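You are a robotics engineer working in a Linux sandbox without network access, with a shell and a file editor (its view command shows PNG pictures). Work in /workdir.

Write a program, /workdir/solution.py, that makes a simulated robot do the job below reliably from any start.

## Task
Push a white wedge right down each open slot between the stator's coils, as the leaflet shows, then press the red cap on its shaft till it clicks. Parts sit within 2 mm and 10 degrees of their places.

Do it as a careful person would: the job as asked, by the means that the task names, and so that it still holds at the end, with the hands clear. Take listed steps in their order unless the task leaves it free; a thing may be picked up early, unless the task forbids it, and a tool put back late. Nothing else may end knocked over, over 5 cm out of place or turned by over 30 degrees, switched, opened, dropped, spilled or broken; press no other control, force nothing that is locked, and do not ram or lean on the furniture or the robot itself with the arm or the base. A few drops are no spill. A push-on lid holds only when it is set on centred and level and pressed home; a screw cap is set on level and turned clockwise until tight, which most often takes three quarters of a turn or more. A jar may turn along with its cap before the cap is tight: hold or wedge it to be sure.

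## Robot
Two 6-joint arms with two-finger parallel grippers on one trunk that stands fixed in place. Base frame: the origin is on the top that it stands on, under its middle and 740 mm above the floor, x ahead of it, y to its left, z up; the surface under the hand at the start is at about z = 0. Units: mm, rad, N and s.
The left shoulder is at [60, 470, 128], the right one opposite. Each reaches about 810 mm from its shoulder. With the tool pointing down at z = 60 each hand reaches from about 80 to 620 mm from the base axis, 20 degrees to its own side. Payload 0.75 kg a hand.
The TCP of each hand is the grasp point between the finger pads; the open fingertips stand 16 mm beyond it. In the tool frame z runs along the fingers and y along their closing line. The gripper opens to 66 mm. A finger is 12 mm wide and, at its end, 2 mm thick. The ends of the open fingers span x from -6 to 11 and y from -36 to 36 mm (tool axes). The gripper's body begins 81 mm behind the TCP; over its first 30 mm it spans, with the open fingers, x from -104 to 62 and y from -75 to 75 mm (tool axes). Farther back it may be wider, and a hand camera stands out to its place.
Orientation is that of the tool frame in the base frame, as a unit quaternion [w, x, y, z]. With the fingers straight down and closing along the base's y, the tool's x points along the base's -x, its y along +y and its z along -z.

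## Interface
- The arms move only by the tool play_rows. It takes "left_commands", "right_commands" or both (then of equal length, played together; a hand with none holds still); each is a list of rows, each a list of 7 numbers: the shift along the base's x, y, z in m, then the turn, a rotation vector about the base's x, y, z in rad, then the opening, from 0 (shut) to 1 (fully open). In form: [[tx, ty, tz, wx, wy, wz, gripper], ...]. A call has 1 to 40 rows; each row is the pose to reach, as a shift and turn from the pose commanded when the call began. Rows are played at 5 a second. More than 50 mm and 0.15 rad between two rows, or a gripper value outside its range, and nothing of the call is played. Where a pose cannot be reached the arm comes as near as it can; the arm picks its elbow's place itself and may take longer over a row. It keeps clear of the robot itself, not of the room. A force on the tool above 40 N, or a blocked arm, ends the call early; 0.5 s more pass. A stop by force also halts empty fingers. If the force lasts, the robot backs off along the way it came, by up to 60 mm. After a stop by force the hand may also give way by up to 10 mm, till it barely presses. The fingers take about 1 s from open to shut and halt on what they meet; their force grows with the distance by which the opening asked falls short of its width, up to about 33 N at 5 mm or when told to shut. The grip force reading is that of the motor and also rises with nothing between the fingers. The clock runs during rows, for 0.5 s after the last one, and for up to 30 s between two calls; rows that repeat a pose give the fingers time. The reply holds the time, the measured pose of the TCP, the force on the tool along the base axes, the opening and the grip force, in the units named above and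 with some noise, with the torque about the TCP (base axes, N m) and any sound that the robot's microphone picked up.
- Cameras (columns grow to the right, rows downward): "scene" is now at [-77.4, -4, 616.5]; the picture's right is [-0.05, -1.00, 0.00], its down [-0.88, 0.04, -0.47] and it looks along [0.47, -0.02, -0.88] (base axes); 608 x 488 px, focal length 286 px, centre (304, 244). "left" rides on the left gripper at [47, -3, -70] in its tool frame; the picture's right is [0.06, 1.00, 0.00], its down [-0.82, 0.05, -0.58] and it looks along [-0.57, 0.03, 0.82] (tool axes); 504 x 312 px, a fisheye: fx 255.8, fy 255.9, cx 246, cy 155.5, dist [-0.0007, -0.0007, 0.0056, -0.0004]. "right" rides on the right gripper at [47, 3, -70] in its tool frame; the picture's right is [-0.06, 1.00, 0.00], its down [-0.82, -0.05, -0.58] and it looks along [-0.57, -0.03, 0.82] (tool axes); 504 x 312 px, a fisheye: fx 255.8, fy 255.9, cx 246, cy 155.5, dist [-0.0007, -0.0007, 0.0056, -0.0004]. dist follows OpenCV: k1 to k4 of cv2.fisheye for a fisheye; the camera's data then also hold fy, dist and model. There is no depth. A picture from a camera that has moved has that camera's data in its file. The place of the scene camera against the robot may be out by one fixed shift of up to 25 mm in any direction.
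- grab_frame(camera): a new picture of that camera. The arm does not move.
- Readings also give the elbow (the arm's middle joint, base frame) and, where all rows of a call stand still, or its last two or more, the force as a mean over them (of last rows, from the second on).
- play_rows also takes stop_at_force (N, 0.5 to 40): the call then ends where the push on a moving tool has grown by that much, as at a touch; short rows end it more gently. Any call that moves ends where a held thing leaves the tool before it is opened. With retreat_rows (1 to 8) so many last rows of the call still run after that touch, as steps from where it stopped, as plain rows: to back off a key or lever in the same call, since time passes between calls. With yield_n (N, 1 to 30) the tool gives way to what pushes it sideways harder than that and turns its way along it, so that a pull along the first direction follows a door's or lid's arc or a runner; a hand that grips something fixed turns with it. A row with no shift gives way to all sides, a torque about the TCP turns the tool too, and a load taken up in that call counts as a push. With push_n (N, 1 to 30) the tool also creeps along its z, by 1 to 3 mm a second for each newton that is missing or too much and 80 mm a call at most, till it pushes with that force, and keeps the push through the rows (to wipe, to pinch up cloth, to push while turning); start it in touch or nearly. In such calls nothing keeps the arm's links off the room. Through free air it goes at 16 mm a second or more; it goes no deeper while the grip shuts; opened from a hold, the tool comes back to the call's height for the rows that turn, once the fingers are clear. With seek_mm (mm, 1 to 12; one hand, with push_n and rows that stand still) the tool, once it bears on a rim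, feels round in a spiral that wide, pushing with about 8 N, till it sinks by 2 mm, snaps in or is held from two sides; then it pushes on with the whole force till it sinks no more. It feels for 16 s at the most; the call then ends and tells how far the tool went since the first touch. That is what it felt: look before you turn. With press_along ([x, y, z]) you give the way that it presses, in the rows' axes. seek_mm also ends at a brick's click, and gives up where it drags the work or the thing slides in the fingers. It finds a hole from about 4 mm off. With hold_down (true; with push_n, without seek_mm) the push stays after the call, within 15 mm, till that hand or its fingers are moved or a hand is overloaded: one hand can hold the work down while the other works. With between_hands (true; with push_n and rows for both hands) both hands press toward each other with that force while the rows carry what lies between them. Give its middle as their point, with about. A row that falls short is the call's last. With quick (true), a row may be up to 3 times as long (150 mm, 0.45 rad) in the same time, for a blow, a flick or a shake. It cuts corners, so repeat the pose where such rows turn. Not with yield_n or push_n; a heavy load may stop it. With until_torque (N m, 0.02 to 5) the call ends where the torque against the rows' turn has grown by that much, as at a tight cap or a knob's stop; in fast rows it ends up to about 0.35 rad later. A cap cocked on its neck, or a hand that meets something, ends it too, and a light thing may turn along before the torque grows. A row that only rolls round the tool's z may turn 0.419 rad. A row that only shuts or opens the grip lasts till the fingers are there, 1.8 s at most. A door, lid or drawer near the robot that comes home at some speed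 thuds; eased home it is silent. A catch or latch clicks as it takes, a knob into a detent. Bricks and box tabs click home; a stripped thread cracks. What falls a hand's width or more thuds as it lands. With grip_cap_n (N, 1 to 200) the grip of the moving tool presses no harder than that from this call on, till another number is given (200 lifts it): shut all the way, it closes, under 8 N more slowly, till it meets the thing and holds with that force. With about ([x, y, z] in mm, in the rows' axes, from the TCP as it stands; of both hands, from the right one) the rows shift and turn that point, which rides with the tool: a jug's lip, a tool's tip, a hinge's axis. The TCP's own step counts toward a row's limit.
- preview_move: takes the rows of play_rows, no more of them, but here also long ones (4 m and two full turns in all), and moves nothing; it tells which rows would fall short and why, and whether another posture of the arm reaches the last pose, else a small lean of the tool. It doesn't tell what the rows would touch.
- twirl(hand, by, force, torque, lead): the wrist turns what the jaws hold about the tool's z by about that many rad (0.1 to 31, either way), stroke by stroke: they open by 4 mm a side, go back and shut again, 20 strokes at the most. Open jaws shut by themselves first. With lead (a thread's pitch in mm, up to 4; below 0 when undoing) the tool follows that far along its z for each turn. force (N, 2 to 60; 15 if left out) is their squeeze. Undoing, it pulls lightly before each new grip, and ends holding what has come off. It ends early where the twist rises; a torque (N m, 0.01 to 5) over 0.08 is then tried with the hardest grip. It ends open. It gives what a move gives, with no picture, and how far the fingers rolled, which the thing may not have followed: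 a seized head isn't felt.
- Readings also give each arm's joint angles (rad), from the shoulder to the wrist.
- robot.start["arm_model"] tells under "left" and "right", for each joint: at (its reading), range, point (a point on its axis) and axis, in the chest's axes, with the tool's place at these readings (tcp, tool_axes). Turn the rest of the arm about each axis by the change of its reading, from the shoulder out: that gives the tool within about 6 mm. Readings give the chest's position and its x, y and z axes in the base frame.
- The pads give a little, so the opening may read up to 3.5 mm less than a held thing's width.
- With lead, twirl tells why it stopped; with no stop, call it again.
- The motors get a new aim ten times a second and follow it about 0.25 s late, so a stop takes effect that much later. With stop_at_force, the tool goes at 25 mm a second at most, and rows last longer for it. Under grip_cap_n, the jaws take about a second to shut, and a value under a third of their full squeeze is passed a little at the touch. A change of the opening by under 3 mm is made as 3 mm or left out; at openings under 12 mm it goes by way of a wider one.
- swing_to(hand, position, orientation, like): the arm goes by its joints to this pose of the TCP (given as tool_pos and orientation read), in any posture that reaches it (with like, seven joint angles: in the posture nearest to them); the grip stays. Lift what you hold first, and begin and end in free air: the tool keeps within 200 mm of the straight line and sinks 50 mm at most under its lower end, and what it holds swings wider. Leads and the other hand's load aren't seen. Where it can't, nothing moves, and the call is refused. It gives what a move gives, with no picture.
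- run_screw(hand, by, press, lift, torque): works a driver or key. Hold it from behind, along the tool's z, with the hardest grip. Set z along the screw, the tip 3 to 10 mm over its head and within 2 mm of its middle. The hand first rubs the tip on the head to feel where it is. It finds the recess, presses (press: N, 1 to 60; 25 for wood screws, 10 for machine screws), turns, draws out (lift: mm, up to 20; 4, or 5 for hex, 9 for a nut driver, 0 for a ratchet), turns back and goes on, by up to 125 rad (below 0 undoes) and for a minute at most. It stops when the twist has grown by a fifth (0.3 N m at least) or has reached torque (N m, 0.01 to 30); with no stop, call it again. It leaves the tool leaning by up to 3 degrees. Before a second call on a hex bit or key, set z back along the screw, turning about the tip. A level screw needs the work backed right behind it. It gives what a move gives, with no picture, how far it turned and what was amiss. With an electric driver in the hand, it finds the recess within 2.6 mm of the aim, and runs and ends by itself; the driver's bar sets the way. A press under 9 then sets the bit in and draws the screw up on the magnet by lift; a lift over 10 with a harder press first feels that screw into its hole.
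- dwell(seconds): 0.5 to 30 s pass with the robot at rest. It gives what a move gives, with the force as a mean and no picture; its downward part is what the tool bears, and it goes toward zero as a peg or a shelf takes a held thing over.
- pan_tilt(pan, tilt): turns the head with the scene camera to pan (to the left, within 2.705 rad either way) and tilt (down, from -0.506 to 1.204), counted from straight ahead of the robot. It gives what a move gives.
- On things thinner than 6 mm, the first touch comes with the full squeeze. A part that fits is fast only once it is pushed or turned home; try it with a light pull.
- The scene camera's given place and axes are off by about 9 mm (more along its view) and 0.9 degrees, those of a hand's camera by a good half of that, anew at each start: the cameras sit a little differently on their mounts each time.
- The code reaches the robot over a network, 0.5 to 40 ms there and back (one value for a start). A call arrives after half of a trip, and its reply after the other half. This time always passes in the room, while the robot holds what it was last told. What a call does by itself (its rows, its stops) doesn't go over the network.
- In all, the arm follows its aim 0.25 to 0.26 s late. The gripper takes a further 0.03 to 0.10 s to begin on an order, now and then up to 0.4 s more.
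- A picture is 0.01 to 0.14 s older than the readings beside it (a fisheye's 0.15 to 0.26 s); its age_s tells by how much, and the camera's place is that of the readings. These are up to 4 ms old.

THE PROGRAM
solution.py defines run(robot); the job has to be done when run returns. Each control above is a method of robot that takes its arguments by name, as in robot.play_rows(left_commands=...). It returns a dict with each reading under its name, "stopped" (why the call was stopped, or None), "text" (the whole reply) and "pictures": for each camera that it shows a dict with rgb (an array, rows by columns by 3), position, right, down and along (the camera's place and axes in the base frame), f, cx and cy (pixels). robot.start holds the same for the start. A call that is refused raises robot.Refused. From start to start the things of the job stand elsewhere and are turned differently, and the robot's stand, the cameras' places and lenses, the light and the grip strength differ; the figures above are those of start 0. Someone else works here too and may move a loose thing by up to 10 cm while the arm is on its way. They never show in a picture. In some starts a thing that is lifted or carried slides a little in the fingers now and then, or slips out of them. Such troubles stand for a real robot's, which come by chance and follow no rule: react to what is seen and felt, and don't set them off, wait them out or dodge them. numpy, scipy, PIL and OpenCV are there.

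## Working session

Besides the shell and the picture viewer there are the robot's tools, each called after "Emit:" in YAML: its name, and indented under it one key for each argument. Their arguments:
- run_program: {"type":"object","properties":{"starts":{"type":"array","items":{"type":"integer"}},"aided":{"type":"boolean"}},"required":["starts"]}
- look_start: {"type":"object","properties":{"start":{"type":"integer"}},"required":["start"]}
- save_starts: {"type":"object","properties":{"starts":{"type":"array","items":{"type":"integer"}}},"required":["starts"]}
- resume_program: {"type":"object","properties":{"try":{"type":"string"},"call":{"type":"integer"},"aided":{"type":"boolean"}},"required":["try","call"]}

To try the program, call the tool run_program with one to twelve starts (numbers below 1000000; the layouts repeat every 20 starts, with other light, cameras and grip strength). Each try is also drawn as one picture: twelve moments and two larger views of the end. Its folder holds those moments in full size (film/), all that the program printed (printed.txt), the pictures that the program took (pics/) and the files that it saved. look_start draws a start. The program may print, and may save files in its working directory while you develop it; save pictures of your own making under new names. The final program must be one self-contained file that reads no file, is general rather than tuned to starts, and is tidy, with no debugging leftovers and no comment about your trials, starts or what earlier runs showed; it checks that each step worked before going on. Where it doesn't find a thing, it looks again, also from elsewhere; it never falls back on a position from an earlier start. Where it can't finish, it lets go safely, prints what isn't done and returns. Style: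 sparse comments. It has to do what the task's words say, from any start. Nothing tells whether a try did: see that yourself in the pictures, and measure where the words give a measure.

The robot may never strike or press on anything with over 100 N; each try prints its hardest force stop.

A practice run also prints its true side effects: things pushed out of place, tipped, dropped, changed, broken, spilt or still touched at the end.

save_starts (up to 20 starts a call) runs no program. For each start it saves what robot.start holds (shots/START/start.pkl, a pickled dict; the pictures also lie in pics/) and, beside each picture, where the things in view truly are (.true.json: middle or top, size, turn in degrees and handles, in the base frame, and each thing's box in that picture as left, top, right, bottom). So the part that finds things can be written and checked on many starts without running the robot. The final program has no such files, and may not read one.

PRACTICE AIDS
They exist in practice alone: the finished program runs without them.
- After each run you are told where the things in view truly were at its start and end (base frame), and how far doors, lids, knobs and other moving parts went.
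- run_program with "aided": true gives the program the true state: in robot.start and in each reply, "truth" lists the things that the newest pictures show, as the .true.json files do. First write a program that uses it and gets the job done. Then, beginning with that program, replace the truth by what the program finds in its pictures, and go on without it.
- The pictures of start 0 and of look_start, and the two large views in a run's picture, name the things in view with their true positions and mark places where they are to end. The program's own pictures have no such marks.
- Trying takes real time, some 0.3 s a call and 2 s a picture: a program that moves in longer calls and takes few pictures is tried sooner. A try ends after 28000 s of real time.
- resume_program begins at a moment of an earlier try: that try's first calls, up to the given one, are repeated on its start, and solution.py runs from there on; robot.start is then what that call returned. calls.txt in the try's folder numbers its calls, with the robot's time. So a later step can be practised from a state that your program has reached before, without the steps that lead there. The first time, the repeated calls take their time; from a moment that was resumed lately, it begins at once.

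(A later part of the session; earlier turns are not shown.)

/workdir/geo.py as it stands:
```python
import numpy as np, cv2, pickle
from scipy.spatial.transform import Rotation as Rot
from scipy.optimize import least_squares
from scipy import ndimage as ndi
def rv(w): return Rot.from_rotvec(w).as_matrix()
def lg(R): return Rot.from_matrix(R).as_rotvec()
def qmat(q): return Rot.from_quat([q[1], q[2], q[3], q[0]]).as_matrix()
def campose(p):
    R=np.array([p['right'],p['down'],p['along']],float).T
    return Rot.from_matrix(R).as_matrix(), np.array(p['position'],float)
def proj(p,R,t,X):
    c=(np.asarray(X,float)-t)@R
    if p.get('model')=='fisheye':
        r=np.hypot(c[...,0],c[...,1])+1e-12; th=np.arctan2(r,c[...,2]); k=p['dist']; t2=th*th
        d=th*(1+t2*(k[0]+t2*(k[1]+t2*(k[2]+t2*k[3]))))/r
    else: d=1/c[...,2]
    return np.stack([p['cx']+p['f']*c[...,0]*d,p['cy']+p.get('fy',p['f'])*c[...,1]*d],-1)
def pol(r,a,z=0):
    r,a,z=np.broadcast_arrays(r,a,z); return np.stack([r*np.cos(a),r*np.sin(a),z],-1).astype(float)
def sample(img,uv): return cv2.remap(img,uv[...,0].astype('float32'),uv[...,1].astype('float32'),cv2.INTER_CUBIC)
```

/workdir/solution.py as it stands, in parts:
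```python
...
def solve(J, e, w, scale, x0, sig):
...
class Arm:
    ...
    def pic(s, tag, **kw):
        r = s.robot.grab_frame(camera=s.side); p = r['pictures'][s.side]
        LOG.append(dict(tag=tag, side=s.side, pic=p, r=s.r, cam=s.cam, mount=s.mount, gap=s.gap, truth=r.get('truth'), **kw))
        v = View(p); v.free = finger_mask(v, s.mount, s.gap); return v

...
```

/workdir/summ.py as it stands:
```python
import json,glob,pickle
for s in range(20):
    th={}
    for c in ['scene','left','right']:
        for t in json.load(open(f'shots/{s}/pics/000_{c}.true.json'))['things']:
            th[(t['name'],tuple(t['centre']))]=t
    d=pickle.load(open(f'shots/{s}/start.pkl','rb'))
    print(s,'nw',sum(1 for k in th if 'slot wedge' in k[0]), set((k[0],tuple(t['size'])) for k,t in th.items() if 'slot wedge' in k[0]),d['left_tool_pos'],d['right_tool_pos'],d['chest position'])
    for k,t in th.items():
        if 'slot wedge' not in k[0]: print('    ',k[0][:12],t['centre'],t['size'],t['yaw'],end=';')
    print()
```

```bash
mkdir -p /workdir/old && cd /workdir && mv a?.py b?.py e?.py m1.py geo.py summ.py arm_old.py old/ && cat > p1.py <<'E'
"""Wedges the open slots of a stator, then presses the cap onto its shaft. Units: mm, rad."""
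import cv2
import numpy as np
from scipy import ndimage as ndi
from scipy.spatial.transform import Rotation

# Stator frame: origin in the middle of the core's top face, slot k at the angle k * PITCH.
PITCH = np.pi / 8
CORE_Z = 109.3
SLOT_R = 47.8
COIL_TOP = 6.3
SHAFT_TOP = 28.5
WEDGE_LENGTH = 31.0
WEDGE_FOOT = 6.0
POCKETS = (-100, -60, -20, 20, 60, 100)
CAP_R, CAP_HEIGHT = 10.5, 24.0
# Tool frame: the fingertips end at TIP_Z and span x from TIP_FAR to TIP_NEAR, the camera's side.
TIP_Z, TIP_FAR, TIP_NEAR = 16.0, -1.35, 8.52
PAD_X = (TIP_FAR + TIP_NEAR) / 2
FULL_GAP = 66.0
DOWN = np.diag([-1.0, 1.0, -1.0])
TRAVEL_Z = 200.0


class Stuck(Exception):
    pass


# ---------------------------------------------------------------- geometry

def rot(w):
    return Rotation.from_rotvec(w).as_matrix()


def rotvec(R):
    return Rotation.from_matrix(R).as_rotvec()


def ry(a):
    return rot([0, a, 0])


def rz(a):
    return rot([0, 0, a])


def pose(R=np.eye(3), t=(0, 0, 0)):
    T = np.eye(4)
    T[:3, :3], T[:3, 3] = R, t
    return T


def shift(x=0, y=0, z=0):
    return pose(t=(x, y, z))


def at_height(T, z):
    return shift(z=z - T[2, 3]) @ T


def inv(T):
    return pose(T[:3, :3].T, -T[:3, :3].T @ T[:3, 3])


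def apply(T, X):
    return np.asarray(X, float) @ T[:3, :3].T + T[:3, 3]


def twist(T, x):
    return T @ pose(rot(x[:3]), x[3:6])


def offset(A, B):
    D = inv(A) @ B
    return np.r_[rotvec(D[:3, :3]), D[:3, 3]]


def polar(r, a, z=0.0):
    r, a, z = np.broadcast_arrays(r, a, z)
    return np.stack([r * np.cos(a), r * np.sin(a), z], -1).astype(float)


def norm(v):
    return np.linalg.norm(v, axis=-1)


def unit(v):
    return v / (norm(v)[..., None] + 1e-12)


def bearing(v):
    return np.arctan2(v[1], v[0])


def wrap(a, period=2 * np.pi):
    return (a + period / 2) % period - period / 2


def levelled(T, z):
    return pose(rz(bearing(T[:, 0])), [T[0, 3], T[1, 3], z])


def prism(*sections):
    """Corners of a solid given by its rectangular sections (half length, half width, height)."""
    return np.array([(i * x, j * y, z) for x, y, z in sections for i in (-1, 1) for j in (-1, 1)], float)


# ---------------------------------------------------------------- pictures

class View:
    def __init__(self, pic):
        self.rgb = np.asarray(pic['rgb'], np.float32)
        self.grey = self.rgb.mean(2)
        self.free = np.ones_like(self.grey)
        axes = np.array([pic['right'], pic['down'], pic['along']], float).T
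        self.cam = pose(Rotation.from_matrix(axes).as_matrix(), pic['position'])
        self.f = np.array([pic['f'], pic.get('fy', pic['f'])])
        self.c = np.array([pic['cx'], pic['cy']]) - .5
        self.k = pic['dist'] if pic.get('model') == 'fisheye' else None

    def bend(self, a):
        return a * np.polyval([*self.k[::-1], 1], a * a)

    def project(self, T, X):
        c = apply(T, X)
        if self.k is None:
            return self.c + self.f * c[..., :2] / np.maximum(c[..., 2:], 1)
        r = norm(c[..., :2]) + 1e-9
        return self.c + self.f * c[..., :2] * (self.bend(np.arctan2(r, c[..., 2])) / r)[..., None]

    def shows(self, uv, margin=3):
        inside = np.all((uv > margin) & (uv < np.array(self.grey.shape[::-1]) - 1 - margin), -1)
        return inside & (sample(self.free, uv) > .99)

    def plan(self, centre, half, cell):
        """The picture laid onto the level plane through centre: colours, places and what shows."""
        g = np.arange(-half, half + cell / 2, cell)
        X = np.stack([*np.meshgrid(g, g), np.zeros((len(g), len(g)))], -1) + centre
        uv = self.project(inv(self.cam), X)
        seen = self.shows(uv, 1)
        return sample(self.rgb, uv) * seen[..., None], X, seen


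def sample(img, uv, mode=cv2.INTER_LINEAR):
    grid = uv.astype(np.float32).reshape(-1, uv.shape[-2], 2)
    return cv2.remap(img, grid, None, mode, borderMode=cv2.BORDER_REPLICATE).reshape(uv.shape[:-1] + img.shape[2:])


def warmth(rgb):
    return (rgb[..., 0] - rgb[..., 2]) / (rgb[..., 0] + 15)


def redness(rgb):
    return (rgb[..., 0] - rgb[..., 1]) / (rgb[..., 0] + 15)


def hue(rgb):
    """0 for red, about 0.3 for the holders' orange, 0.5 for copper."""
    return (rgb[..., 1] - rgb[..., 2]) / np.maximum(rgb[..., 0] - rgb[..., 2], 1)


def blobs(mask, least, most=np.inf):
    _, labels, stats, _ = cv2.connectedComponentsWithStats(mask.astype(np.uint8))
    return [labels == j for j in 1 + np.flatnonzero((stats[1:, 4] > least) & (stats[1:, 4] < most))]


# ---------------------------------------------------------------- fitting shapes to edges

def slope(profiles, order=1, sigma=1.3):
    return ndi.gaussian_filter1d(profiles, sigma, 1, order=order) * 2


def brighter(profiles):
    return slope(profiles.mean(2))


def less_orange(profiles):
    return slope(profiles[..., 2] - profiles[..., 0]) * .7


def less_red(profiles):
    return slope(profiles @ [-1, 1.6, -.6])


def any_step(profiles):
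    return norm(slope(profiles)) * .8


def normals(view, T, P, D):
    uv = view.project(T, P)
    return uv, unit((view.project(T, P + .1 * D) - uv)[..., ::-1] * [-1, 1])


def outline(T, corners, step):
    """Points and directions along the silhouette of a convex solid, about step pixels apart."""
    rays = unit(apply(T, corners))
    z = unit(rays.mean(0))
    x = unit(np.cross([0, 1, 0], z))
    flat = np.c_[rays @ x, rays @ np.cross(z, x)] / np.maximum(rays @ z, .01)[:, None]
    ring = cv2.convexHull(flat.astype(np.float32), returnPoints=False)[::-1, 0]
    P, D = [], []
    for i, j in zip(ring, np.roll(ring, -1)):
        n = max(1, int(norm(rays[i] - rays[j]) * 256 / step))
        P.append(corners[i] + np.outer((np.arange(n) + .5) / n, corners[j] - corners[i]))
        D.append(np.tile(unit(corners[j] - corners[i]), (n, 1)))
    return np.concatenate(P), np.concatenate(D)


def find_edges(view, uv, across, reach, response):
    s = np.arange(-reach - 3, reach + 3.01, .5)
    profiles = sample(view.rgb, uv[:, None] + s[:, None] * across[:, None], cv2.INTER_CUBIC)
    strength = response(profiles)[:, 6:-6] / (profiles.max((1, 2))[:, None] + 25)
    s = s[6:-6]
    i = np.clip(np.argmax(strength * np.exp(-.5 * (s / reach) ** 2), 1), 1, len(s) - 2)
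    a, b, c = (strength[np.arange(len(i)), i + d] for d in (-1, 0, 1))
    where = s[i] + .5 * np.clip(.5 * (a - c) / np.minimum(a - 2 * b + c, -1e-6), -1, 1)
    return where, np.clip((b - .03) / .1, 0, 1) * (b >= np.maximum(a, c))


class Fit:
    """Pose T (camera from thing) at which the model's edges lie on the picture's.

    slack says how far the pose may be from the guess: three turns, then three shifts, in the thing's axes.
    """

    def __init__(self, view, guess, model, response, reaches, slack):
        T, slack = guess, np.r_[slack, .25]
        for reach in reaches:
            P, D = model(T)
            uv, across = normals(view, T, P, D)
            shown = view.shows(uv + 1.5 * across, 4)
            error, weight = find_edges(view, uv, across, reach, response)
            weight = weight * shown
            J = np.stack([((view.project(twist(T, d * 1e-4), P) - uv) * across).sum(1) * 1e4 for d in np.eye(6)]
                         + [np.ones(len(P))], 1)
            x, scale = np.zeros(7), max(.5, reach / 3)
            for wide in (2, 2, 1, 1, 1, 1):
                w = weight / (1 + ((error - J @ x) / (scale * wide)) ** 2) ** 2 * (2 / scale) ** 2
                x = np.linalg.solve((J.T * w) @ J + np.diag(slack ** -2.),
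                                    (J.T * w) @ error - np.r_[offset(guess, T), 0] / slack ** 2)
            T = twist(T, x)
        self.T, self.points, self.shown = T, P, shown
        self.good = (weight > .2) & (abs(error - J @ x) < .7)
        self.count = int(self.good.sum())
        self.share = self.count / max(shown.sum(), 1)


# ---------------------------------------------------------------- the fingers in their own camera

def finger_edges(gap):
    near, far = np.array([TIP_NEAR, -.05, TIP_Z]), np.array([TIP_FAR, -.05, TIP_Z])
    back = near + [0, 1.88, 0]
    edges = [(far, far + [-14.69, 4.1, -40], 16), (back + [5.99, 13.25, -30], back, 16), (near, far, 7)]
    P, D = [], []
    for side in (1, -1):
        for a, b, n in edges:
            P.append((np.linspace(a, b, n + 2)[1:-1] + [0, gap / 2, 0]) * [1, side, 1])
            D.append(np.tile(unit(b - a) * [side, 1, side], (n, 1)))
    return np.concatenate(P), np.concatenate(D)


def fit_fingers(view, told_mount, gap):
    P, D = finger_edges(gap)
    img = np.log(cv2.GaussianBlur(view.grey, (0, 0), 1.5) + 10)
    g = np.arange(-15, 16.)
    shifts = np.stack(np.meshgrid(g, g, g[::2]), -1).reshape(-1, 1, 3)
    uv, across = normals(view, inv(told_mount), P[::2] + shifts, D[::2])
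    score = np.minimum(sample(img, uv + 2 * across) - sample(img, uv - 2 * across), .5).mean(1)
    guess = inv(told_mount) @ pose(t=shifts[np.argmax(score), 0])
    return Fit(view, guess, lambda T: (P, D), brighter, (5, 3, 2, 1.5), [.006] * 3 + [5] * 3)


def finger_mask(view, mount, gap):
    rim = np.array([(TIP_FAR - 22, 6.1, -44), (TIP_FAR, 0, TIP_Z), (TIP_NEAR, 0, TIP_Z), (TIP_NEAR, 1.9, TIP_Z),
                    (TIP_NEAR + 9, 21.8, -29), (TIP_NEAR + 21, 24, -45), (TIP_NEAR + 21, 70, -45),
                    (TIP_FAR - 22, 120, -60), (TIP_FAR - 29, 8, -63)])
    rim = np.concatenate([np.linspace(a, b, 8) for a, b in zip(rim, np.roll(rim, -1, 0))]) + [0, gap / 2, 0]
    free = np.ones_like(view.grey)
    for side in (1, -1):
        cv2.fillPoly(free, [np.rint(view.project(inv(mount), rim * [1, side, 1])).astype(np.int32)], 0)
    return cv2.erode(free, np.ones((3, 3), np.uint8))


# ---------------------------------------------------------------- the stator

def stator_edges():
    hole = np.array([(51.47, -1.18, 0), (53.24, -2.66, 0), (59.55, -3.94, 0), (60.54, 0, 0),
                     (59.55, 3.94, 0), (53.24, 2.66, 0), (51.47, 1.18, 0)])
    rows = []
    for k in range(16):
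        corners = hole @ rz((k + .5) * PITCH).T
        for a, b, n in zip(corners, np.roll(corners, -1, 0), (1, 4, 1, 1, 4, 1, 1)):
            rows += [(p, unit(b - a), False) for p in np.linspace(a, b, n + 2)[1:-1]]
        rows += [(polar(r, k * PITCH), polar(way, k * PITCH), True) for r, way in zip((55, 57, 59, 61), (1, -1, 1, -1))]
    for k in range(6):
        rows += [(polar(21.5, (k + .5) * np.pi / 3) + polar(3.15, a), polar(1, a + np.pi / 2), False)
                 for a in np.arange(12) * np.pi / 6]
    return [np.array(column) for column in zip(*rows)]


STATOR_P, STATOR_D, IS_SLIT = stator_edges()
STATOR_HOLES = np.r_[polar(56, (np.arange(16) + .5) * PITCH), polar(21.5, (np.arange(6) + .5) * np.pi / 3)]


def fit_stator(view, guess, reaches=(6, 4, 2.5, 1.5), slack=(.02, .02, .03, 6, 6, 6)):
    eye = inv(guess)[:3, 3]
    keep = np.ones(len(STATOR_P), bool)
    for z in (2, 4, 6, 10, 14, 18, 22, 26, 29):
        r = norm((STATOR_P + (eye - STATOR_P) * (z / eye[2]))[:, :2])
        keep &= (r > 9) & ((z > COIL_TOP) | (abs(r - 41) > 7))

    def response(profiles):
        return np.where(IS_SLIT[keep, None], 3 * slope(profiles.mean(2), 2, 1.8), brighter(profiles))

    return Fit(view, guess, lambda T: (STATOR_P[keep], STATOR_D[keep]), response, reaches, slack)


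def search_stator(view, near):
    img, X, seen = view.plan(near[:3, 3], 110, 1)
    img = cv2.GaussianBlur(img, (0, 0), .6)
    grey = img.max(2)
    closed = cv2.morphologyEx(grey, cv2.MORPH_CLOSE, cv2.getStructuringElement(cv2.MORPH_ELLIPSE, (11, 11)))
    dark = np.minimum((closed - grey) / (closed + 15), .5) * seen
    dark = np.pad(cv2.GaussianBlur(dark, (0, 0), 1.5) - cv2.GaussianBlur(dark, (0, 0), 6), 80)
    copper = np.clip(warmth(img) * 2, 0, 1)
    r = np.hypot(*np.mgrid[-75:76, -75:76])
    found = []
    for scale in np.arange(.88, 1.15, .03):
        ring = (abs(r / scale - 41.5) < 6) - .4 * ((r / scale < 30) | (abs(r / scale - 57) < 5))
        base = cv2.filter2D(copper, -1, ring.astype(np.float32), borderType=cv2.BORDER_CONSTANT) / (scale ** 2 * 1500)
        for yaw in bearing(near[:, 0]) + np.linspace(-4, 4, 9) * PITCH / 9:
            spots = np.rint(STATOR_HOLES @ rz(yaw).T * scale).astype(int) + 80
            score = base + sum(dark[y:y + len(X), x:x + len(X)] for x, y, _ in spots)
            found.append((score.max(), scale, yaw, int(np.argmax(score))))
    fits = []
    for _, scale, yaw, i in sorted(found, reverse=True)[:5]:
        guess = inv(view.cam) @ pose(rz(yaw), X.reshape(-1, 3)[i])
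        guess[:3, 3] /= scale
        fits.append(fit_stator(view, guess, (6, 4, 3, 2, 1.5), (.06, .06, .1, 20, 20, 20)))
        if fits[-1].share > .8:
            break
    return max(fits, key=lambda fit: fit.count)


def wedge_tops(view, T):
    """For each slot, how bright the place of a seated wedge's top is against the core; nan where hidden."""
    a = np.arange(16)[:, None] * PITCH
    white = view.rgb.min(2)
    tops = [view.project(T, polar(SLOT_R + d, a + np.linspace(-.03, .03, 5), COIL_TOP)) for d in (-.6, 0, .6)]
    core = view.project(T, polar(np.tile([56, 58, 60], 2), a + np.repeat([-.065, .065], 3)))
    ratio = np.max([sample(white, uv).min(1) for uv in tops], 0) / (np.median(sample(white, core), 1) + 1)
    return np.where(view.shows(core).all(1) & view.shows(tops[1]).all(1), ratio, np.nan)


def stator_spots(view):
    """Likely places of the ring of coils, best first."""
    img, X, _ = view.plan([250, 0, CORE_Z + 4], 360, 2)
    copper = np.clip(warmth(img) * 2, 0, 1)
    y, x = np.mgrid[-34:35, -34:35] * 2.
    r, sector = np.hypot(x, y), np.floor(np.arctan2(y, x) * 4 / np.pi) % 8

    def mean(mask):
        return cv2.filter2D(copper, -1, (mask / mask.sum()).astype(np.float32))

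    arcs = np.sort([mean((abs(r - 41) < 5) & (sector == k)) for k in range(8)], 0)
    score = arcs[1:5].mean(0) - mean(r < 28) - mean(abs(r - 57) < 5)
    spots = []
    while score.max() > .05 and len(spots) < 2:
        spots.append(X.reshape(-1, 3)[np.argmax(score)] - [0, 0, 4])
        score[norm(X - spots[-1]) < 70] = 0
    return spots


# ---------------------------------------------------------------- holders, wedges and the cap

WEDGE = prism((.75, 2.6, 0), (1.55, 3.5, 3.8), (1.55, 3.5, WEDGE_LENGTH - 3.8), (.75, 2.6, WEDGE_LENGTH))
HOLDER_PLATE = prism((29.8, 124.8, 2), (29.8, 124.8, 5.6))
FULL_POCKET = prism((1.75, 3.75, 14.7), (1.75, 3.75, 33.2), (.9, 2.75, 37))
EMPTY_POCKET = prism((2, 4, 15.5))
CAP = np.concatenate([polar(CAP_R, np.arange(32) * np.pi / 16, z) for z in (0, CAP_HEIGHT)])


def holder_spots(view, centre, half):
    """Pose and length of each orange bar; the pose's y runs along the bar."""
    img, X, _ = view.plan([centre[0], centre[1], 6], half, 2)
    mask = (warmth(img) > .4) & (hue(img) > .1) & (hue(img) < .75)
    spots = []
    for blob in blobs(ndi.binary_closing(mask), 1200):
        middle, (a, b), degrees = cv2.minAreaRect(X[blob][:, :2].astype(np.float32))
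        if 35 < min(a, b) < 90 and 120 < max(a, b) < 290 and blob.sum() * 4 > .55 * a * b:
            spots.append((pose(rz(np.radians(degrees + 90 * (a > b))), [*middle, 0]), max(a, b)))
    return spots


def pocket_states(view, T):
    """For each pocket that shows, whether a wedge stands in it."""
    states = {}
    for y in POCKETS:
        uv = view.project(T, [(0, y + dy, z) for dy in (-1.5, 0, 1.5) for z in (21, 24, 27)])
        if view.shows(uv).all():
            states[y] = bool(np.median(warmth(sample(view.rgb, uv))) < .36)
    return states


def fit_holder(view, guess, states, reaches=(10, 6, 3, 2, 2)):
    def model(T):
        parts = [outline(T, HOLDER_PLATE, 7)]
        for y, full in states.items():
            P, D = outline(T, (FULL_POCKET if full else EMPTY_POCKET) + [0, y, 0], 2.5)
            parts.append((P, -D))
        return [np.concatenate(column) for column in zip(*parts)]

    return Fit(view, guess, model, less_orange, reaches, [.05] * 3 + [15] * 3)


def fit_wedge(view, guess, reaches, slack):
    return Fit(view, guess, lambda T: outline(T, WEDGE, 1.2), any_step, reaches, slack)


def cap_spots(view, centre, half, cell):
    """Places of red things of the cap's size that are not printed on paper."""
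    img, X, seen = view.plan([centre[0], centre[1], 13], half, cell)
    spots = []
    for blob in blobs((redness(img) > .35) & (hue(img) < .19), 150 / cell ** 2, 1300 / cell ** 2):
        away = ndi.distance_transform_edt(~blob) * cell
        ground = img[(away > 6) & (away < 18) & seen]
        if np.median(hue(img[blob])) < .14 and len(ground) and np.percentile(warmth(ground), 30) < -.03:
            spots.append(X[blob].mean(0) * [1, 1, 0])
    return spots


def fit_cap(view, guess, reaches=(10, 6, 3, 2), slack=(.02, .02, .001, 8, 8, 8)):
    return Fit(view, guess, lambda T: outline(T, CAP, 2), less_red, reaches, slack)
E
cat > p2.py <<'E'


# ---------------------------------------------------------------- the arms

class Chain:
    def __init__(self, start, side):
        model, chest = start['arm_model'][side], np.array(start['chest position'])
        self.used = norm(np.array(model['axis'])) > .5
        self.rest = np.array(model['at'])[self.used]
        self.range = np.array(model['range'])[self.used]
        self.axis = unit(np.array(model['axis'])[self.used])
        self.point = np.array(model['point'])[self.used] + chest
        self.tool = pose(Rotation.from_matrix(np.array(model['tool_axes']).T).as_matrix(), model['tcp'] + chest)
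        self.shoulder = self.point[1]
        self.wrist = apply(inv(self.tool), self.point[4])

    def frames(self, q):
        frames = [np.eye(4)]
        for p, R in zip(self.point, rot(self.axis * (q - self.rest)[:, None])):
            frames.append(frames[-1] @ pose(R, p - R @ p))
        return frames

    def forward(self, q):
        return self.frames(q)[-1] @ self.tool

    def inverse(self, goal, q):
        for _ in range(40):
            frames = self.frames(q)
            T = frames[-1] @ self.tool
            error = np.r_[goal[:3, 3] - T[:3, 3], 200 * rotvec(goal[:3, :3] @ T[:3, :3].T)]
            if abs(error).max() < 2e-3:
                break
            axes = np.array([F[:3, :3] @ a for F, a in zip(frames, self.axis)])
            points = np.array([apply(F, p) for F, p in zip(frames, self.point)])
            J = np.c_[np.cross(axes, T[:3, 3] - points), 200 * axes]
            step = np.linalg.solve(J @ J.T + 4 * np.eye(6), J @ error)
            q = q + step * min(1, .4 / abs(step).max())
        return q

    def stretch(self, T):
        return norm(apply(T, self.wrist) - self.shoulder)


class Arm:
    """Moves in joint space so as to allow for sag and friction. Poses are those the hand's camera last confirmed."""

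    MAX_STRETCH = 594.0
    LANDING_WAY = np.array([-1., 1, 1, -1, -1, -1])
    RUN_UP = np.array([14, 18, 20, 22, 24, 22]) * 1e-3

    def __init__(self, robot, side, arms):
        self.robot, self.side, self.arms = robot, side, arms
        self.chain = Chain(robot.start, side)
        self.sign = np.sign(self.chain.shoulder[1])
        self.correction = np.eye(3), np.zeros(3)
        self.bias = np.zeros(6)
        self.opening = FULL_GAP
        self.clicked = False
        self.take(robot.start)
        self.command, self.command_known = self.q, False
        view = View(robot.start['pictures'][side])
        self.told_mount = inv(self.read) @ view.cam
        self.fingers = fit_fingers(view, self.told_mount, self.gap)

    def take(self, reply):
        w, x, y, z = reply[self.side + '_orientation']
        self.read = pose(Rotation.from_quat([x, y, z, w]).as_matrix(), reply[self.side + '_tool_pos'])
        self.q = self.chain.inverse(self.read, np.array(reply[self.side + '_joint angles'])[self.chain.used])
        self.gap = reply[self.side + '_finger_gap']
        self.force = np.array(reply[self.side + '_contact_force'])
        self.clicked |= any(line.startswith('heard') and 'click' in line for line in reply.get('text', '').split('\n'))

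    def corrected(self, T):
        return pose(self.correction[0] @ T[:3, :3], T[:3, 3] + self.correction[1])

    def uncorrected(self, T):
        return pose(self.correction[0].T @ T[:3, :3], T[:3, 3] - self.correction[1])

    @property
    def T(self):
        return self.corrected(self.read)

    @property
    def mount(self):
        return inv(self.fingers.T)

    def anchor(self, place, seen):
        T = place @ inv(self.mount @ seen)
        self.correction = T[:3, :3] @ self.read[:3, :3].T, T[:3, 3] - self.read[:3, 3]

    def look(self):
        view = View(self.robot.grab_frame(camera=self.side)['pictures'][self.side])
        if self.fingers.share < .7 and self.gap > 60:
            self.fingers = max(self.fingers, fit_fingers(view, self.told_mount, self.gap), key=lambda fit: fit.share)
        view.cam = self.T @ self.mount
        view.free = finger_mask(view, self.mount, self.gap)
        note(cam=view.cam, mount=self.mount, gap=self.gap, side=self.side)  #D
        return view

    def joints(self, goal, near=None):
        """Joint angles for a pose; beyond its reach the hand leans toward the shoulder."""
        G = self.uncorrected(goal)
        out = bearing(G[:3, 3] - self.chain.shoulder)
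        pivot = apply(G, [PAD_X, 0, 36])
        for _ in range(6):
            R = rot(polar(max(0, self.chain.stretch(G) - self.MAX_STRETCH) / 240, out - np.pi / 2))
            G = pose(R, pivot - R @ pivot) @ G
        if near is None:
            roll = wrap(bearing(G[:, 1]) - np.pi / 2 - out)
            near = np.array([out * np.sign(self.chain.axis[0, 2]), .3, 1.3, 0, 1.5, roll * np.sign(self.chain.axis[5, 2])])
        return self.chain.inverse(G, near)

    def aim(self, q, way):
        """The command under which the joints come to q while turning in the given directions (0: at rest)."""
        d = norm((self.chain.forward(q)[:3, 3] - self.chain.shoulder)[:2])
        sag = np.array([0, np.interp(d, [200, 370, 520], [7, 20, 25]), np.interp(d, [370, 500], [5, 9]), 0, 0, 0])
        drag = np.array([1.7, np.interp(d, [200, 460], [11, 21.5]), 6, 3, 3, 3])
        return q + (way * drag - sag) * 1e-3

    def play(self, commands):
        steps = [(self.command, self.chain.forward(self.command))]
        for q in commands:
            last, gap = steps[-1][0], offset(steps[-1][1], self.chain.forward(q))
            n = 1 + int(max(norm(gap[:3]) / .14, norm(gap[3:]) / 47))
            steps += [(p, self.chain.forward(p)) for p in np.linspace(last, q, n + 1)[1:]]
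        for i in range(0, len(steps) - 1, 40):
            (_, C), *chunk = steps[i:i + 41]
            rows = [np.r_[(G - C)[:3, 3] / 1000, rotvec(G[:3, :3] @ C[:3, :3].T), self.opening / FULL_GAP].tolist()
                    for _, G in chunk]
            reply = self.robot.play_rows(**{self.side + '_commands': rows})
            self.take(reply)
            self.command = chunk[-1][0]
            note(T=self.T, q=self.q, qc=self.command, side=self.side)  #D
            if reply['stopped'] or 'reach' in reply['text'] or 'short' in reply['text']:
                self.command = self.q
                for arm in self.arms:
                    arm.command_known = False
                return False
        return True

    def regain_command(self):
        """A stop leaves the commanded pose unknown; a swing on the spot, in free air, sets it again."""
        if self.command_known:
            return
        q = self.aim(self.joints(shift(z=4) @ self.T, self.q), 0)
        G = self.chain.forward(q)
        x, y, z, w = Rotation.from_matrix(G[:3, :3]).as_quat().tolist()
        like = np.zeros(7)
        like[self.chain.used] = q
        try:
            self.take(self.robot.swing_to(hand=self.side, position=G[:3, 3].tolist(), orientation=[w, x, y, z],
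                                          like=like.tolist()))
        except self.robot.Refused:
            return
        self.command, self.command_known = q, True

    def move(self, *goals, pace=36):
        """Straight lines through the goals, at about pace mm a row."""
        path, clock, A = [self.q], [0], self.T
        for B in goals:
            turn = self.joints(B) - path[-1]
            spin = turn[0] * self.chain.axis[0, 2] + turn[5] * self.chain.axis[5, 2]
            rest, d = rotvec(rz(-spin) @ B[:3, :3] @ A[:3, :3].T), (B - A)[:3, 3]
            rows = max(norm(d) / pace, np.hypot(spin, norm(rest)) / .125, .01)
            n = 1 + int(rows)
            for k in np.arange(1, n + 1) / n:
                path.append(self.joints(pose(rz(spin * k) @ rot(rest * k) @ A[:3, :3], A[:3, 3] + d * k), path[-1]))
                clock.append(clock[-1] + rows / n)
            A = B
        speeds = np.r_[.5, np.ones(max(0, int(clock[-1] - .5))), .6, .3, .12]
        times = np.cumsum(speeds) / speeds.sum() * clock[-1]
        path = np.stack([np.interp(times, clock, column) for column in np.array(path).T], 1)
        way = np.clip((path[1] - self.q) / .006, -1, 1)
        commands = [self.aim(self.q, way)]
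        for last, q in zip([self.q, *path], path):
            way = np.clip(way + (q - last) / .004, -1, 1)
            commands.append(self.aim(q, way))
        return self.play(commands)

    def rise(self, by):
        return self.move(shift(z=by) @ self.T, pace=8)

    def travel(self, goal, correction=None):
        """Up, across and down. correction is the one that holds where the hand is going."""
        for _ in range(3):
            if not self.command_known:
                if self.T[2, 3] < TRAVEL_Z - 20:
                    self.move(at_height(self.T, TRAVEL_Z))
                self.regain_command()
            self.correction = correction or self.correction
            corners = [at_height(T, TRAVEL_Z) for T in (self.T, goal) if T[2, 3] < TRAVEL_Z]
            if self.move(*corners, goal):
                return
        raise Stuck('the %s arm cannot get where it has to go' % self.side)

    def park(self):
        goal = pose(rz(-self.sign * np.pi / 2) @ DOWN, [330, self.sign * 370, 260])
        if norm((self.T - goal)[:3, 3]) > 40:
            self.travel(goal)

    def land(self, q, gain=.3):
        """Comes down on q with every joint turning the same way each time, so that its friction repeats."""
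        run_up = -self.LANDING_WAY * self.RUN_UP
        end = self.aim(q, self.LANDING_WAY) + self.bias
        self.play([self.aim(q + run_up, -self.LANDING_WAY)] * 2 + [end + k * run_up for k in (1, .6, .3, .12, 0)])
        self.bias = np.clip(self.bias + gain * np.clip(q - self.q, -.008, .008), -.012, .012)

    def relax(self):
        self.play([self.aim(self.q, 0)])

    def grip(self, opening):
        self.opening = opening
        self.play([self.command])
E
cat > p3.py <<'E'


# ---------------------------------------------------------------- working over the stator

HAND = np.array([(x, y, z) for x in np.linspace(-104, 62, 15) for y in (-30, -15, 0, 15, 30) for z in (-81, -140)]
                + [(x, y, z) for x in (-35, 0, 35) for y in (-75, -50, 50, 75) for z in (-81, -140)]
                + [(x, y, -55) for x in (-25, 30, 65) for y in (-25, 0, 25)]
                + [(x * (1 + k), y * (1 + 1.6 * k), TIP_Z - 35 * k) for x in (-9, 12) for y in (-16, 16) for k in (0, 1, 2)])
FINGERTIPS = pose(DOWN @ rz(np.pi), [PAD_X, 0, TIP_Z])


def grasp(height, lean):
    """The tool in the frame of an upright thing: camera toward its x, fingertips at that height."""
    return shift(z=height) @ pose(ry(lean)) @ inv(FINGERTIPS)


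class Stator:
    def __init__(self, T):
        self.T = T
        self.corrections = {}

    def slot(self, k):
        return self.T @ pose(rz(k * PITCH)) @ shift(x=SLOT_R)

    def sight(self, arm):
        """Corrects the arm's pose by a picture of the stator; returns that picture, or None."""
        view = arm.look()
        fit = fit_stator(view, inv(view.cam) @ self.T)
        if fit.share < .62:
            fit = max(fit, search_stator(view, self.T), key=lambda f: f.count)
        note(fit=fit, S=self.T)  #D
        if fit.count < 35 or fit.share < .35:
            say('no stator', fit.count, fit.share)  #D
            return None
        arm.anchor(self.T, fit.T)
        self.corrections[arm] = arm.correction
        view.cam = self.T @ inv(fit.T)
        return view

    def clearance(self, G):
        """Room between the hand at G and the stator, its shaft and the head's post."""
        X = apply(G, HAND)
        r = norm(X[:, :2] - self.T[:2, 3])
        return min(np.maximum(r - 72, X[:, 2] - CORE_Z - COIL_TOP).min(),
                   np.maximum(r - 12, X[:, 2] - CORE_Z - SHAFT_TOP).min(), norm(X[:, :2]).min() - 30)


class Descent:
    """Brings a frame that rides with the tool (held) down on a target on the stator.

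    The last stretch is made by the shoulder alone, which moves the tool almost plumb at this height,
    while friction holds the other joints.
    """

    SHOULDER = np.array([0., 1, 0, 0, 0, 0])

    def __init__(self, arm, stator, target, held):
        self.arm, self.stator, self.target, self.held = arm, stator, target, held
        self.lever = norm((target[:3, 3] - arm.chain.shoulder)[:2])

    def above(self, z):
        return self.target @ shift(z=z) @ inv(self.held)

    def place(self, q=None):
        T = self.arm.T if q is None else self.arm.corrected(self.arm.chain.forward(q))
        return (inv(self.target) @ T @ self.held)[:3, 3]

    @property
    def height(self):
        return self.place()[2]

    def lowered(self, q, z):
        for _ in range(3):
            q = q + self.SHOULDER * (self.place(q)[2] - z) / self.lever
        return q

    def miss(self, z):
        return self.place(self.lowered(self.arm.q, z))[:2]

    def sight(self):
        view = self.stator.sight(self.arm) or self.stator.sight(self.arm)
        if view is None:
            raise Stuck('the stator does not show in the %s camera' % self.arm.side)
        note(held=self.held)  #D
        return view

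    def line_up(self, meet, hover, within, looks=8):
        """Hovers so that going down will be on target at the height meet."""
        def good(slack=1.):
            return np.all(abs(self.miss(meet)) < np.multiply(within, slack)) and -2.2 < self.height - hover < 8

        for _ in range(looks):
            if good():
                return True
            self.arm.regain_command()
            for _ in range(6):
                self.arm.land(self.lowered(self.arm.joints(self.above(meet - 3), self.arm.q), hover))
                if good(1.2):
                    break
            self.sight()
        return good(1.5)

    def press(self, z, beyond, q=None):
        """Goes down to z and aims so much deeper, which the soft arm turns into a push."""
        arm = self.arm
        q = arm.q if q is None else q
        start, end = (arm.aim(self.lowered(q, h), self.SHOULDER) for h in (self.height, z))
        start[1] = max(start[1], arm.command[1])
        end += np.array([0, 1, .2, 0, 0, 0]) * beyond / self.lever
        n = 2 + int(abs(end - start)[1] * self.lever / 4)
        arm.play([*np.linspace(start, end, n), end])
        say('  press', round(z, 1), beyond, self.place(), arm.force.round(0))  #D


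class Holder:
    def __init__(self, arm, T):
        self.arm, self.T = arm, T
        self.correction = None
        self.states = None

    def stock(self):
        return [y for y in POCKETS if self.states.get(y)]

    def sight(self, skip=None):
        view = self.arm.look()
        fit = fit_holder(view, inv(view.cam) @ self.T, {y: full for y, full in self.states.items() if y != skip})
        note(fit=fit)  #D
        if fit.share < .5 or fit.count < 50:
            say('no holder', fit.count, fit.share)  #D
            return None
        self.arm.anchor(self.T, fit.T)
        self.correction = self.arm.correction
        if skip is None:
            self.states.update(pocket_states(view, fit.T))
        return view


# ---------------------------------------------------------------- the job

class Job:
    GRIP_DEPTH = 10.5

    def __init__(self, robot):
        self.robot = robot
        self.arms = []
        self.arms += [Arm(robot, side, self.arms) for side in ('left', 'right')]
        self.stator = None
        self.holders = {}
        self.todo = ['the wedges', 'the cap']

    def scene_views(self, first=None):
        if first:
            yield View(first)
        for arm in self.arms:
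            arm.park()
        for pan, tilt in ((0, 1.1), (.5, 1.1), (-.5, 1.1), (0, .8)):
            self.robot.pan_tilt(pan=pan, tilt=tilt)
            yield View(self.robot.grab_frame(camera='scene')['pictures']['scene'])

    def nearest_arms(self, p):
        return sorted(self.arms, key=lambda arm: norm(p[:2] - arm.chain.shoulder[:2]))

    def use(self, arm):
        for other in self.arms:
            if other is not arm:
                other.park()

    def look_down(self, arm, p, z, toward, correction=None):
        """Puts the open hand at height z, with p in good view and the camera on that side of it."""
        self.use(arm)
        arm.opening = FULL_GAP
        back = .3 * (z + 70 - p[2]) - 47 + (35 if p[2] > 50 else 0)
        arm.travel(pose(rz(toward + np.pi) @ DOWN, polar(back, toward, z) + [p[0], p[1], 0]), correction)

    def overview(self, arm, turn=0):
        self.look_down(arm, self.stator.T[:3, 3], 205, arm.sign * 2 + turn, self.stator.corrections.get(arm))

    # ------------------------------------------------------------ finding things

    def find_stator(self):
        for scene in self.scene_views(self.robot.start['pictures']['scene']):
            for p in stator_spots(scene):
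                self.stator, arm = Stator(pose(t=p)), self.nearest_arms(p)[0]
                self.overview(arm)
                view = arm.look()
                fit = search_stator(view, self.stator.T)
                fit = max((fit_stator(view, fit.T @ pose(rz(k * PITCH)), (2, 1.5)) for k in range(-4, 4)),
                          key=lambda f: f.count)
                note(fit=fit)  #D
                say('stator', fit.count, fit.share, [a.fingers.share for a in self.arms])  #D
                if fit.count > 90 and fit.share > .5:
                    self.stator.T = levelled(view.cam @ fit.T, CORE_Z)
                    arm.anchor(self.stator.T, fit.T)
                    self.stator.corrections[arm] = arm.correction
                    return arm
        raise Stuck('the stator is not to be found')

    def open_slots(self, arm):
        """Slots without a seated wedge, in the leaflet's order: counter-clockwise from the wedged ones."""
        ratio = np.full(16, np.nan)
        for turn in (0, .5, -.5):
            self.overview(arm, turn)
            view = self.stator.sight(arm)
            if view:
                ratio = np.fmin(ratio, wedge_tops(view, inv(view.cam) @ self.stator.T))
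            if not np.isnan(ratio).any():
                break
        else:
            raise Stuck('not all slots can be seen')
        say('tops', ratio.round(1))  #D
        wedged = ratio > .75
        first = max(range(16), key=lambda k: np.cumprod(wedged[(k - 1 - np.arange(16)) % 16]).sum())
        return [k % 16 for k in range(first, first + 16) if not wedged[k % 16]]

    def find_holder(self, arm):
        first = None if arm in self.holders else self.robot.start['pictures']['scene']
        for scene in self.scene_views(first):
            spots = [T for T, _ in holder_spots(scene, [250, 0], 500) if arm.sign * (T - self.stator.T)[1, 3] > 0]
            for T in spots:
                for _ in range(3):
                    T = T @ pose(rz(np.pi * (T[1, 0] * arm.sign < 0)))
                    self.look_down(arm, T[:3, 3], TRAVEL_Z, bearing(T[:, 0]))
                    view = arm.look()
                    seen = holder_spots(view, T[:2, 3], 240)
                    if not seen:
                        break
                    T, length = min(seen, key=lambda spot: norm((spot[0] - T)[:3, 3]))
                    T = T @ pose(rz(np.pi * (T[1, 0] * arm.sign < 0)))
                    fit = fit_holder(view, inv(view.cam) @ T, {}, (12, 8, 4, 2))
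                    states = pocket_states(view, fit.T)
                    fit = fit_holder(view, fit.T, states, (4, 2, 2))
                    note(fit=fit)  #D
                    say('holder', length, fit.count, fit.share, states)  #D
                    if fit.share > .5 and len(states) == len(POCKETS):
                        holder = self.holders[arm] = Holder(arm, levelled(view.cam @ fit.T, 0))
                        arm.anchor(holder.T, fit.T)
                        holder.correction, holder.states = arm.correction, pocket_states(view, fit.T)
                        return
        raise Stuck('the holder on the %s is not to be found' % arm.side)

    # ------------------------------------------------------------ wedges

    def wedge_lean(self, arm, foot, slot):
        """The least lean of the hand with which it clears the stator at the holder and reaches the slot."""
        kept, arm.correction = arm.correction, self.stator.corrections.get(arm, arm.correction)
        for lean in np.radians([0, 4, 8, 12, 16, 20]):
            hold = grasp(WEDGE_LENGTH - self.GRIP_DEPTH, lean)
            if self.stator.clearance(foot @ hold) > 12 and \
                    arm.chain.stretch(arm.uncorrected(slot @ hold)) < arm.MAX_STRETCH - 4:
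                break
        arm.correction = kept
        return lean

    def pick_wedge(self, arm, slot):
        """The pose in the tool frame of a wedge drawn from the arm's holder, or None."""
        holder = self.holders[arm]
        y = max(holder.stock(), key=abs)
        foot = holder.T @ shift(y=y, z=WEDGE_FOOT)
        lean = self.wedge_lean(arm, foot, slot)
        goal = foot @ grasp(WEDGE_LENGTH - self.GRIP_DEPTH, lean)
        self.use(arm)
        arm.opening = 22
        arm.travel(shift(z=28) @ goal, holder.correction)
        if not holder.sight() or not holder.states[y]:
            self.find_holder(arm)
            return None
        arm.move(goal, pace=9)
        for _ in range(4):
            if np.all(abs(offset(goal, arm.T)[3:]) < [1.4, 1.6, 1.2]):
                break
            arm.land(arm.joints(goal, arm.q), 0)
        arm.grip(0)
        if not 4.5 < arm.gap < 8 or not holder.sight(skip=y):
            say('no grip', arm.gap)  #D
            arm.grip(22)
            arm.rise(30)
            self.find_holder(arm)
            return None
        held = inv(arm.T) @ foot
        held = pose(ry(np.arctan2(-held[0, 2], -held[2, 2])) @ FINGERTIPS[:3, :3], held[:3, 3] * [1, 0, 1])
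        arm.rise(32)
        holder.states[y] = False
        fit = fit_wedge(arm.look(), inv(arm.mount) @ held, (4, 2.5, 1.5), (.01, .015, .01, .6, .8, .3))
        note(fit=fit, held=held, tag='lifted')  #D
        say('picked', y, 'lean', round(np.degrees(lean)), held[:3, 3], offset(held, arm.mount @ fit.T) * [57, 57, 57, 1, 1, 1], round(fit.share, 2), arm.gap)  #D
        return arm.mount @ fit.T

    def start_wedge(self, arm, slot, held):
        """Sets the held wedge into the slot as deep as the fingers allow; returns the height of its top."""
        down = Descent(arm, self.stator, slot, held)
        arm.travel(down.above(18), self.stator.corrections.get(arm))
        for _ in range(4):
            if arm.gap < 4:
                raise Stuck('a wedge fell')
            down.sight()
            down.line_up(-1, 9, .45)
            q = arm.q
            say('  miss', down.miss(-1))  #D
            down.press(-4, 6)
            if -1.5 < down.height < 3:
                down.press(-4, 12, q)
            if down.height < -1.5:
                break
            down.sight()
            say('  MISS', down.place())  #D
            arm.move(down.above(16), pace=8)
        else:
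            raise Stuck('a wedge does not enter its slot')
        deepest = COIL_TOP - apply(inv(held), FINGERTIPS[:3, 3])[2]
        for beyond in (12, 22, 30):
            down.press(deepest, beyond)
            if down.height < deepest + 3:
                break
            arm.relax()
        down.sight()
        top = down.height + WEDGE_LENGTH
        arm.relax()
        arm.grip(15)
        return top

    def push_home(self, arm, slot, top):
        down = Descent(arm, self.stator, slot @ shift(x=1), FINGERTIPS)
        for _ in range(4):
            arm.move(shift(z=top + 9 - down.height) @ arm.T, down.above(top + 9), pace=8)
            if arm.opening:
                arm.grip(0)
            down.sight()
            down.line_up(top - 4, top + 5, [2, 1.2], 3)
            q = arm.q
            for beyond in (14, 26):
                down.press(COIL_TOP, beyond, q)
                if down.height < COIL_TOP + 1 or norm(arm.force) > 32:
                    break
            down.sight()
            top = down.height
            say('  home', down.place())  #D
            if top < COIL_TOP + 1.2:
                return True
        return False

    def wedge_slot(self, k, arms):
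        slot = self.stator.slot(k)
        for _ in range(5):
            for arm in arms:
                if arm not in self.stator.corrections:
                    self.overview(arm)
                    self.stator.sight(arm)
                if arm not in self.holders:
                    self.find_holder(arm)
                if self.holders[arm].stock():
                    break
            else:
                raise Stuck('no wedge is left')
            say('SLOT', k, arm.side)  #D
            held = self.pick_wedge(arm, slot)
            if held is not None:
                return self.push_home(arm, slot, self.start_wedge(arm, slot, held))
        return False

    # ------------------------------------------------------------ the cap

    CAP_GRIP = 9.0

    def cap_grasps(self, p):
        """Ways (arm, camera's side, lean) to take the cap at p, best first."""
        ways = []
        for arm in self.arms:
            home = bearing(arm.chain.shoulder - p)
            for turn in np.radians(np.arange(-135, 136, 15)):
                for lean in np.radians([0, 10, 20, 30, 40]):
                    G = pose(rz(home + turn), p) @ grasp(self.CAP_GRIP, lean)
                    room = min(self.stator.clearance(shift(z=z) @ G) for z in (0, 30, 60, 90))
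                    far = max(arm.chain.stretch(shift(z=50) @ G) - 570, 0)
                    cost = 5 * max(18 - room, 0) + 3 * far + 60 * lean + 8 * abs(turn) + norm(arm.chain.shoulder - p) / 20
                    ways.append((cost, arm, home + turn, lean))
        return [way[1:] for way in sorted(ways, key=lambda way: way[0])]

    def sight_cap(self, arm, p):
        """Where the hand's camera sees the cap near p, or None."""
        view = arm.look()
        spots = cap_spots(view, p, 130, 1)
        if not spots:
            return None
        fit = fit_cap(view, inv(view.cam) @ pose(t=min(spots, key=lambda s: norm(s - p))))
        note(fit=fit, tag='cap')  #D
        say('cap', (view.cam @ fit.T)[:3, 3], fit.count, fit.share)  #D
        return (view.cam @ fit.T)[:3, 3] if fit.share > .5 and fit.count > 15 else None

    def find_cap(self):
        for scene in self.scene_views():
            for p in cap_spots(scene, [250, 0], 450, 2):
                arm, toward, _ = self.cap_grasps(p)[0]
                self.look_down(arm, p, TRAVEL_Z, toward, self.stator.corrections.get(arm))
                p = self.sight_cap(arm, p)
                if p is not None:
                    return p * [1, 1, 0]
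        raise Stuck('the cap is not to be found')

    def pick_cap(self):
        for _ in range(5):
            p = self.find_cap()
            arm, toward, lean = self.cap_grasps(p)[0]
            say('cap grasp', arm.side, np.degrees([toward, lean]))  #D
            hold = pose(rz(toward)) @ grasp(self.CAP_GRIP, lean)
            self.use(arm)
            arm.opening = 40
            arm.travel(pose(t=p + [0, 0, 40]) @ hold, self.stator.corrections.get(arm))
            seen = self.sight_cap(arm, p)
            if seen is None or norm(seen - p) > 20:
                continue
            arm.move(pose(t=seen + [0, 0, 22]) @ hold, pose(t=seen) @ hold, pace=9)
            for _ in range(3):
                if np.all(abs(offset(pose(t=seen) @ hold, arm.T)[3:]) < [1, 2, 1.5]):
                    break
                arm.land(arm.joints(pose(t=seen) @ hold, arm.q), 0)
            arm.grip(0)
            held = inv(arm.T) @ pose(rz(toward), seen)
            held[1, 3] = 0
            if abs(arm.gap - 2 * CAP_R + 1) < 4:
                arm.rise(25)
                fit = fit_cap(arm.look(), inv(arm.mount) @ held, (8, 4, 2, 2), (.02, .03, .001, 2, 1, 1.5))
                note(fit=fit, tag='capheld')  #D
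                say('cap held', held[:3, 3], offset(held, arm.mount @ fit.T) * [57, 57, 57, 1, 1, 1], fit.count, fit.share, arm.gap)  #D
                if fit.share > .5 and arm.gap > 15:
                    return arm, arm.mount @ fit.T
            arm.grip(40)
        raise Stuck('the cap cannot be picked up')

    def fit_cap(self):
        arm, held = self.pick_cap()
        centre = self.stator.T[:3, 3]
        shaft = pose(rz(bearing(arm.chain.shoulder - centre)), centre + [0, 0, SHAFT_TOP])
        down = Descent(arm, self.stator, shaft, held)
        arm.travel(down.above(15))
        arm.clicked = False
        for _ in range(3):
            down.sight()
            down.line_up(-1, 4, .5)
            say('  miss', down.miss(-1))  #D
            down.press(-4, 8)
            if down.height < -1.5:
                break
            down.sight()
            say('  MISS', down.place())  #D
            arm.move(down.above(12), pace=8)
        else:
            raise Stuck('the cap does not go onto the shaft')
        for beyond in (0, 15, 30):
            down.press(-22, beyond)
            say(arm.clicked)  #D
            if arm.clicked:
                break
        down.sight()
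        top = down.height + CAP_HEIGHT
        arm.relax()
        arm.grip(36)
        down = Descent(arm, self.stator, shaft, FINGERTIPS)
        arm.move(shift(z=top + 9 - down.height) @ arm.T, down.above(top + 9), pace=8)
        arm.grip(0)
        down.sight()
        down.line_up(top, top + 5, 2, 3)
        for beyond in (10, 20, 30, 40):
            down.press(top, beyond)
            say(arm.clicked)  #D
            if arm.clicked and beyond > 10:
                break
        down.sight()
        say('cap top', down.place())  #D
        arm.rise(25)

    # ------------------------------------------------------------ the whole

    def work(self):
        arm = self.find_stator()
        slots = self.open_slots(arm)
        arms = self.nearest_arms(self.stator.slot(slots[0])[:3, 3] - self.stator.T[:3, 3])
        slots = slots[:LIMIT]  #D
        for k in slots:
            self.wedge_slot(k, arms)
        self.open_slots(arm)
        self.fit_cap()
        for arm in self.arms:
            arm.park()


def run(robot):
    job = Job(robot)
    try:
        job.work()
    except (Stuck, robot.Refused) as why:
        print('Not done:', why)
E
cat > dev.py <<'E'


import pickle, sys, time
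np.set_printoptions(suppress=True, precision=2, linewidth=170, legacy='1.25')
LOG = [{}]
TRACE = []
def note(**kw): LOG[-1].update({k: dict(vars(v)) if isinstance(v, Fit) else v for k, v in kw.items()})
def say(*a): TRACE.append('%d ' % (len(LOG) - 1) + ' '.join(('%.2f' % x) if isinstance(x, float) else str(x) for x in a))
class Spy:
    def __init__(s, robot): s.robot, s.start, s.Refused = robot, robot.start, robot.Refused
    def __getattr__(s, name):
        def call(**kw):
            f = sys._getframe(1); who = []
            while f and len(who) < 5: who.append(f.f_code.co_name); f = f.f_back
            try: r = getattr(s.robot, name)(**kw)
            except s.Refused as e:
                LOG.append(dict(call=name, kw=kw, who=who, refused=str(e))); say('REFUSED', name, e); raise
            LOG.append(dict(call=name, kw=kw, r=r, who=who, t=time.time()))
            odd = [l for l in r.get('text', '').split('\n') if not l.startswith(('left', 'right', 'chest', 'head', 'time_s', 'stops so far'))]
            if odd and name != 'grab_frame': say('!!', who[1:3], str(odd)[:200])
            return r
        return call
real_run = run
def run(robot):
    try: real_run(Spy(robot))
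    finally:
        pickle.dump((robot.start, LOG), open('log.pkl', 'wb')); open('trace.txt', 'w').write('\n'.join(TRACE) + '\n')
E
cat > build.py <<'E'
import sys,re
src=''.join(open(f).read() for f in ('p1.py','p2.py','p3.py'))
if sys.argv[1]=='final': src=re.sub(r'(?m)^.*#D\n','',src)
else: src+=open('dev.py').read()+'\n'.join(sys.argv[2:])+'\n'
open('solution.py','w').write(src)
open('sol.py','w').write(''.join(open(f).read() for f in ('p1.py','p2.py','p3.py','dev.py')))
E
python3 build.py dev LIMIT=2 && cat > t1.py <<'E'
from sol import *
import json,time
t=time.time()
for s in range(0,20):
    class R: start=pickle.load(open(f'shots/{s}/start.pkl','rb'))
    j=Job(R); v=View(R.start['pictures']['scene']); S=stator_spots(v); C=cap_spots(v,[250,0],450,2)
    j.stator=Stator(pose(t=S[0])); a,tw,le=j.cap_grasps(C[0])[0]
    print(s,[round(a.fingers.share,2) for a in j.arms],len(S),len(holder_spots(v,[250,0],500)),len(C),a.side,np.degrees([tw,le]).round(),round(j.stator.clearance(pose(rz(tw),C[0])@grasp(9,le))),end=' | ')
print(time.time()-t)
st,L=pickle.load(open('runs/010_start0/log.pkl','rb'))
for l in [l for l in L if 'pic' in l and l['tag'] in('s0','s3','p1','p2')][:16]:
    v=View(l['pic']); v.cam=l['cam']; v.free=finger_mask(v,shift(x=-2.7)@l['mount'],l['gap'])
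    f=fit_stator(v,inv(v.cam)@l['S']); g=search_stator(v,l['S']); print(l['tag'],f.count,round(f.share,2),g.count,end=' | ')
print(FINGERTIPS,grasp(20,.2))
E
python3 t1.py
```

```text
0 [0.85, 0.86] 1 2 1 right [-105.   30.] 19 | 1 [0.9, 0.51] 2 2 1 left [94. 40.] 12 | 2 [0.87, 0.88] 1 2 1 right [-111.   20.] 17 | 3 [0.9, 0.83] 1 2 1 right [-102.    0.] 53 | 4 [0.83, 0.87] 1 2 1 left [104.   0.] 29 | 5 [0.69, 0.91] 1 2 1 right [-88.   0.] 21 | 6 [0.87, 0.83] 1 2 1 left [104.   0.] 27 | 7 [0.74, 0.9] 1 2 1 left [103.   0.] 29 | 8 [0.86, 0.67] 1 2 1 right [-63.  40.] 17 | 9 [0.92, 0.9] 1 2 1 left [75. 30.] 13 | 10 [0.9, 0.82] 1 2 1 right [-120.   20.] 17 | 11 [0.92, 0.74] 1 2 1 left [98.  0.] 20 | 12 [0.85, 0.71] 1 2 1 right [-102.   30.] 24 | 13 [0.86, 0.76] 1 2 1 right [-93.  10.] 18 | 14 [0.82, 0.78] 1 2 1 right [-116.   30.] 23 | 15 [0.97, 0.92] 1 2 1 left [75. 30.] 13 | 16 [0.87, 0.82] 1 2 1 right [-181.   30.] 19 | 17 [0.88, 0.67] 1 2 1 right [-96.   0.] 39 | 18 [0.92, 0.92] 2 2 1 right [16.  0.] 21 | 19 [0.85, 0.72] 1 2 1 right [-118.   30.] 19 | 18.390045404434204
s0 22 0.16 131 | s3 65 0.69 69 | p1 67 0.71 69 | p2 232 0.84 235 | s0 131 0.93 134 | s3 93 0.71 97 | p1 94 0.77 94 | p2 139 0.93 138 | s0 121 0.86 121 | s3 79 0.8 78 | p1 70 0.74 70 | p2 231 0.84 230 | s0 121 0.9 125 | s3 76 0.76 72 | p1 89 0.78 91 | p2 270 0.86 273 | [[ 1.    0.    0.    3.58]
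 [ 0.   -1.    0.    0.  ]
 [ 0.    0.   -1.   16.  ]
 [ 0.    0.    0.    1.  ]] [[ 0.98  0.   -0.2  -0.33]
 [ 0.   -1.    0.   -0.  ]
 [-0.2  -0.   -0.98 36.39]
 [ 0.    0.    0.    1.  ]]
```

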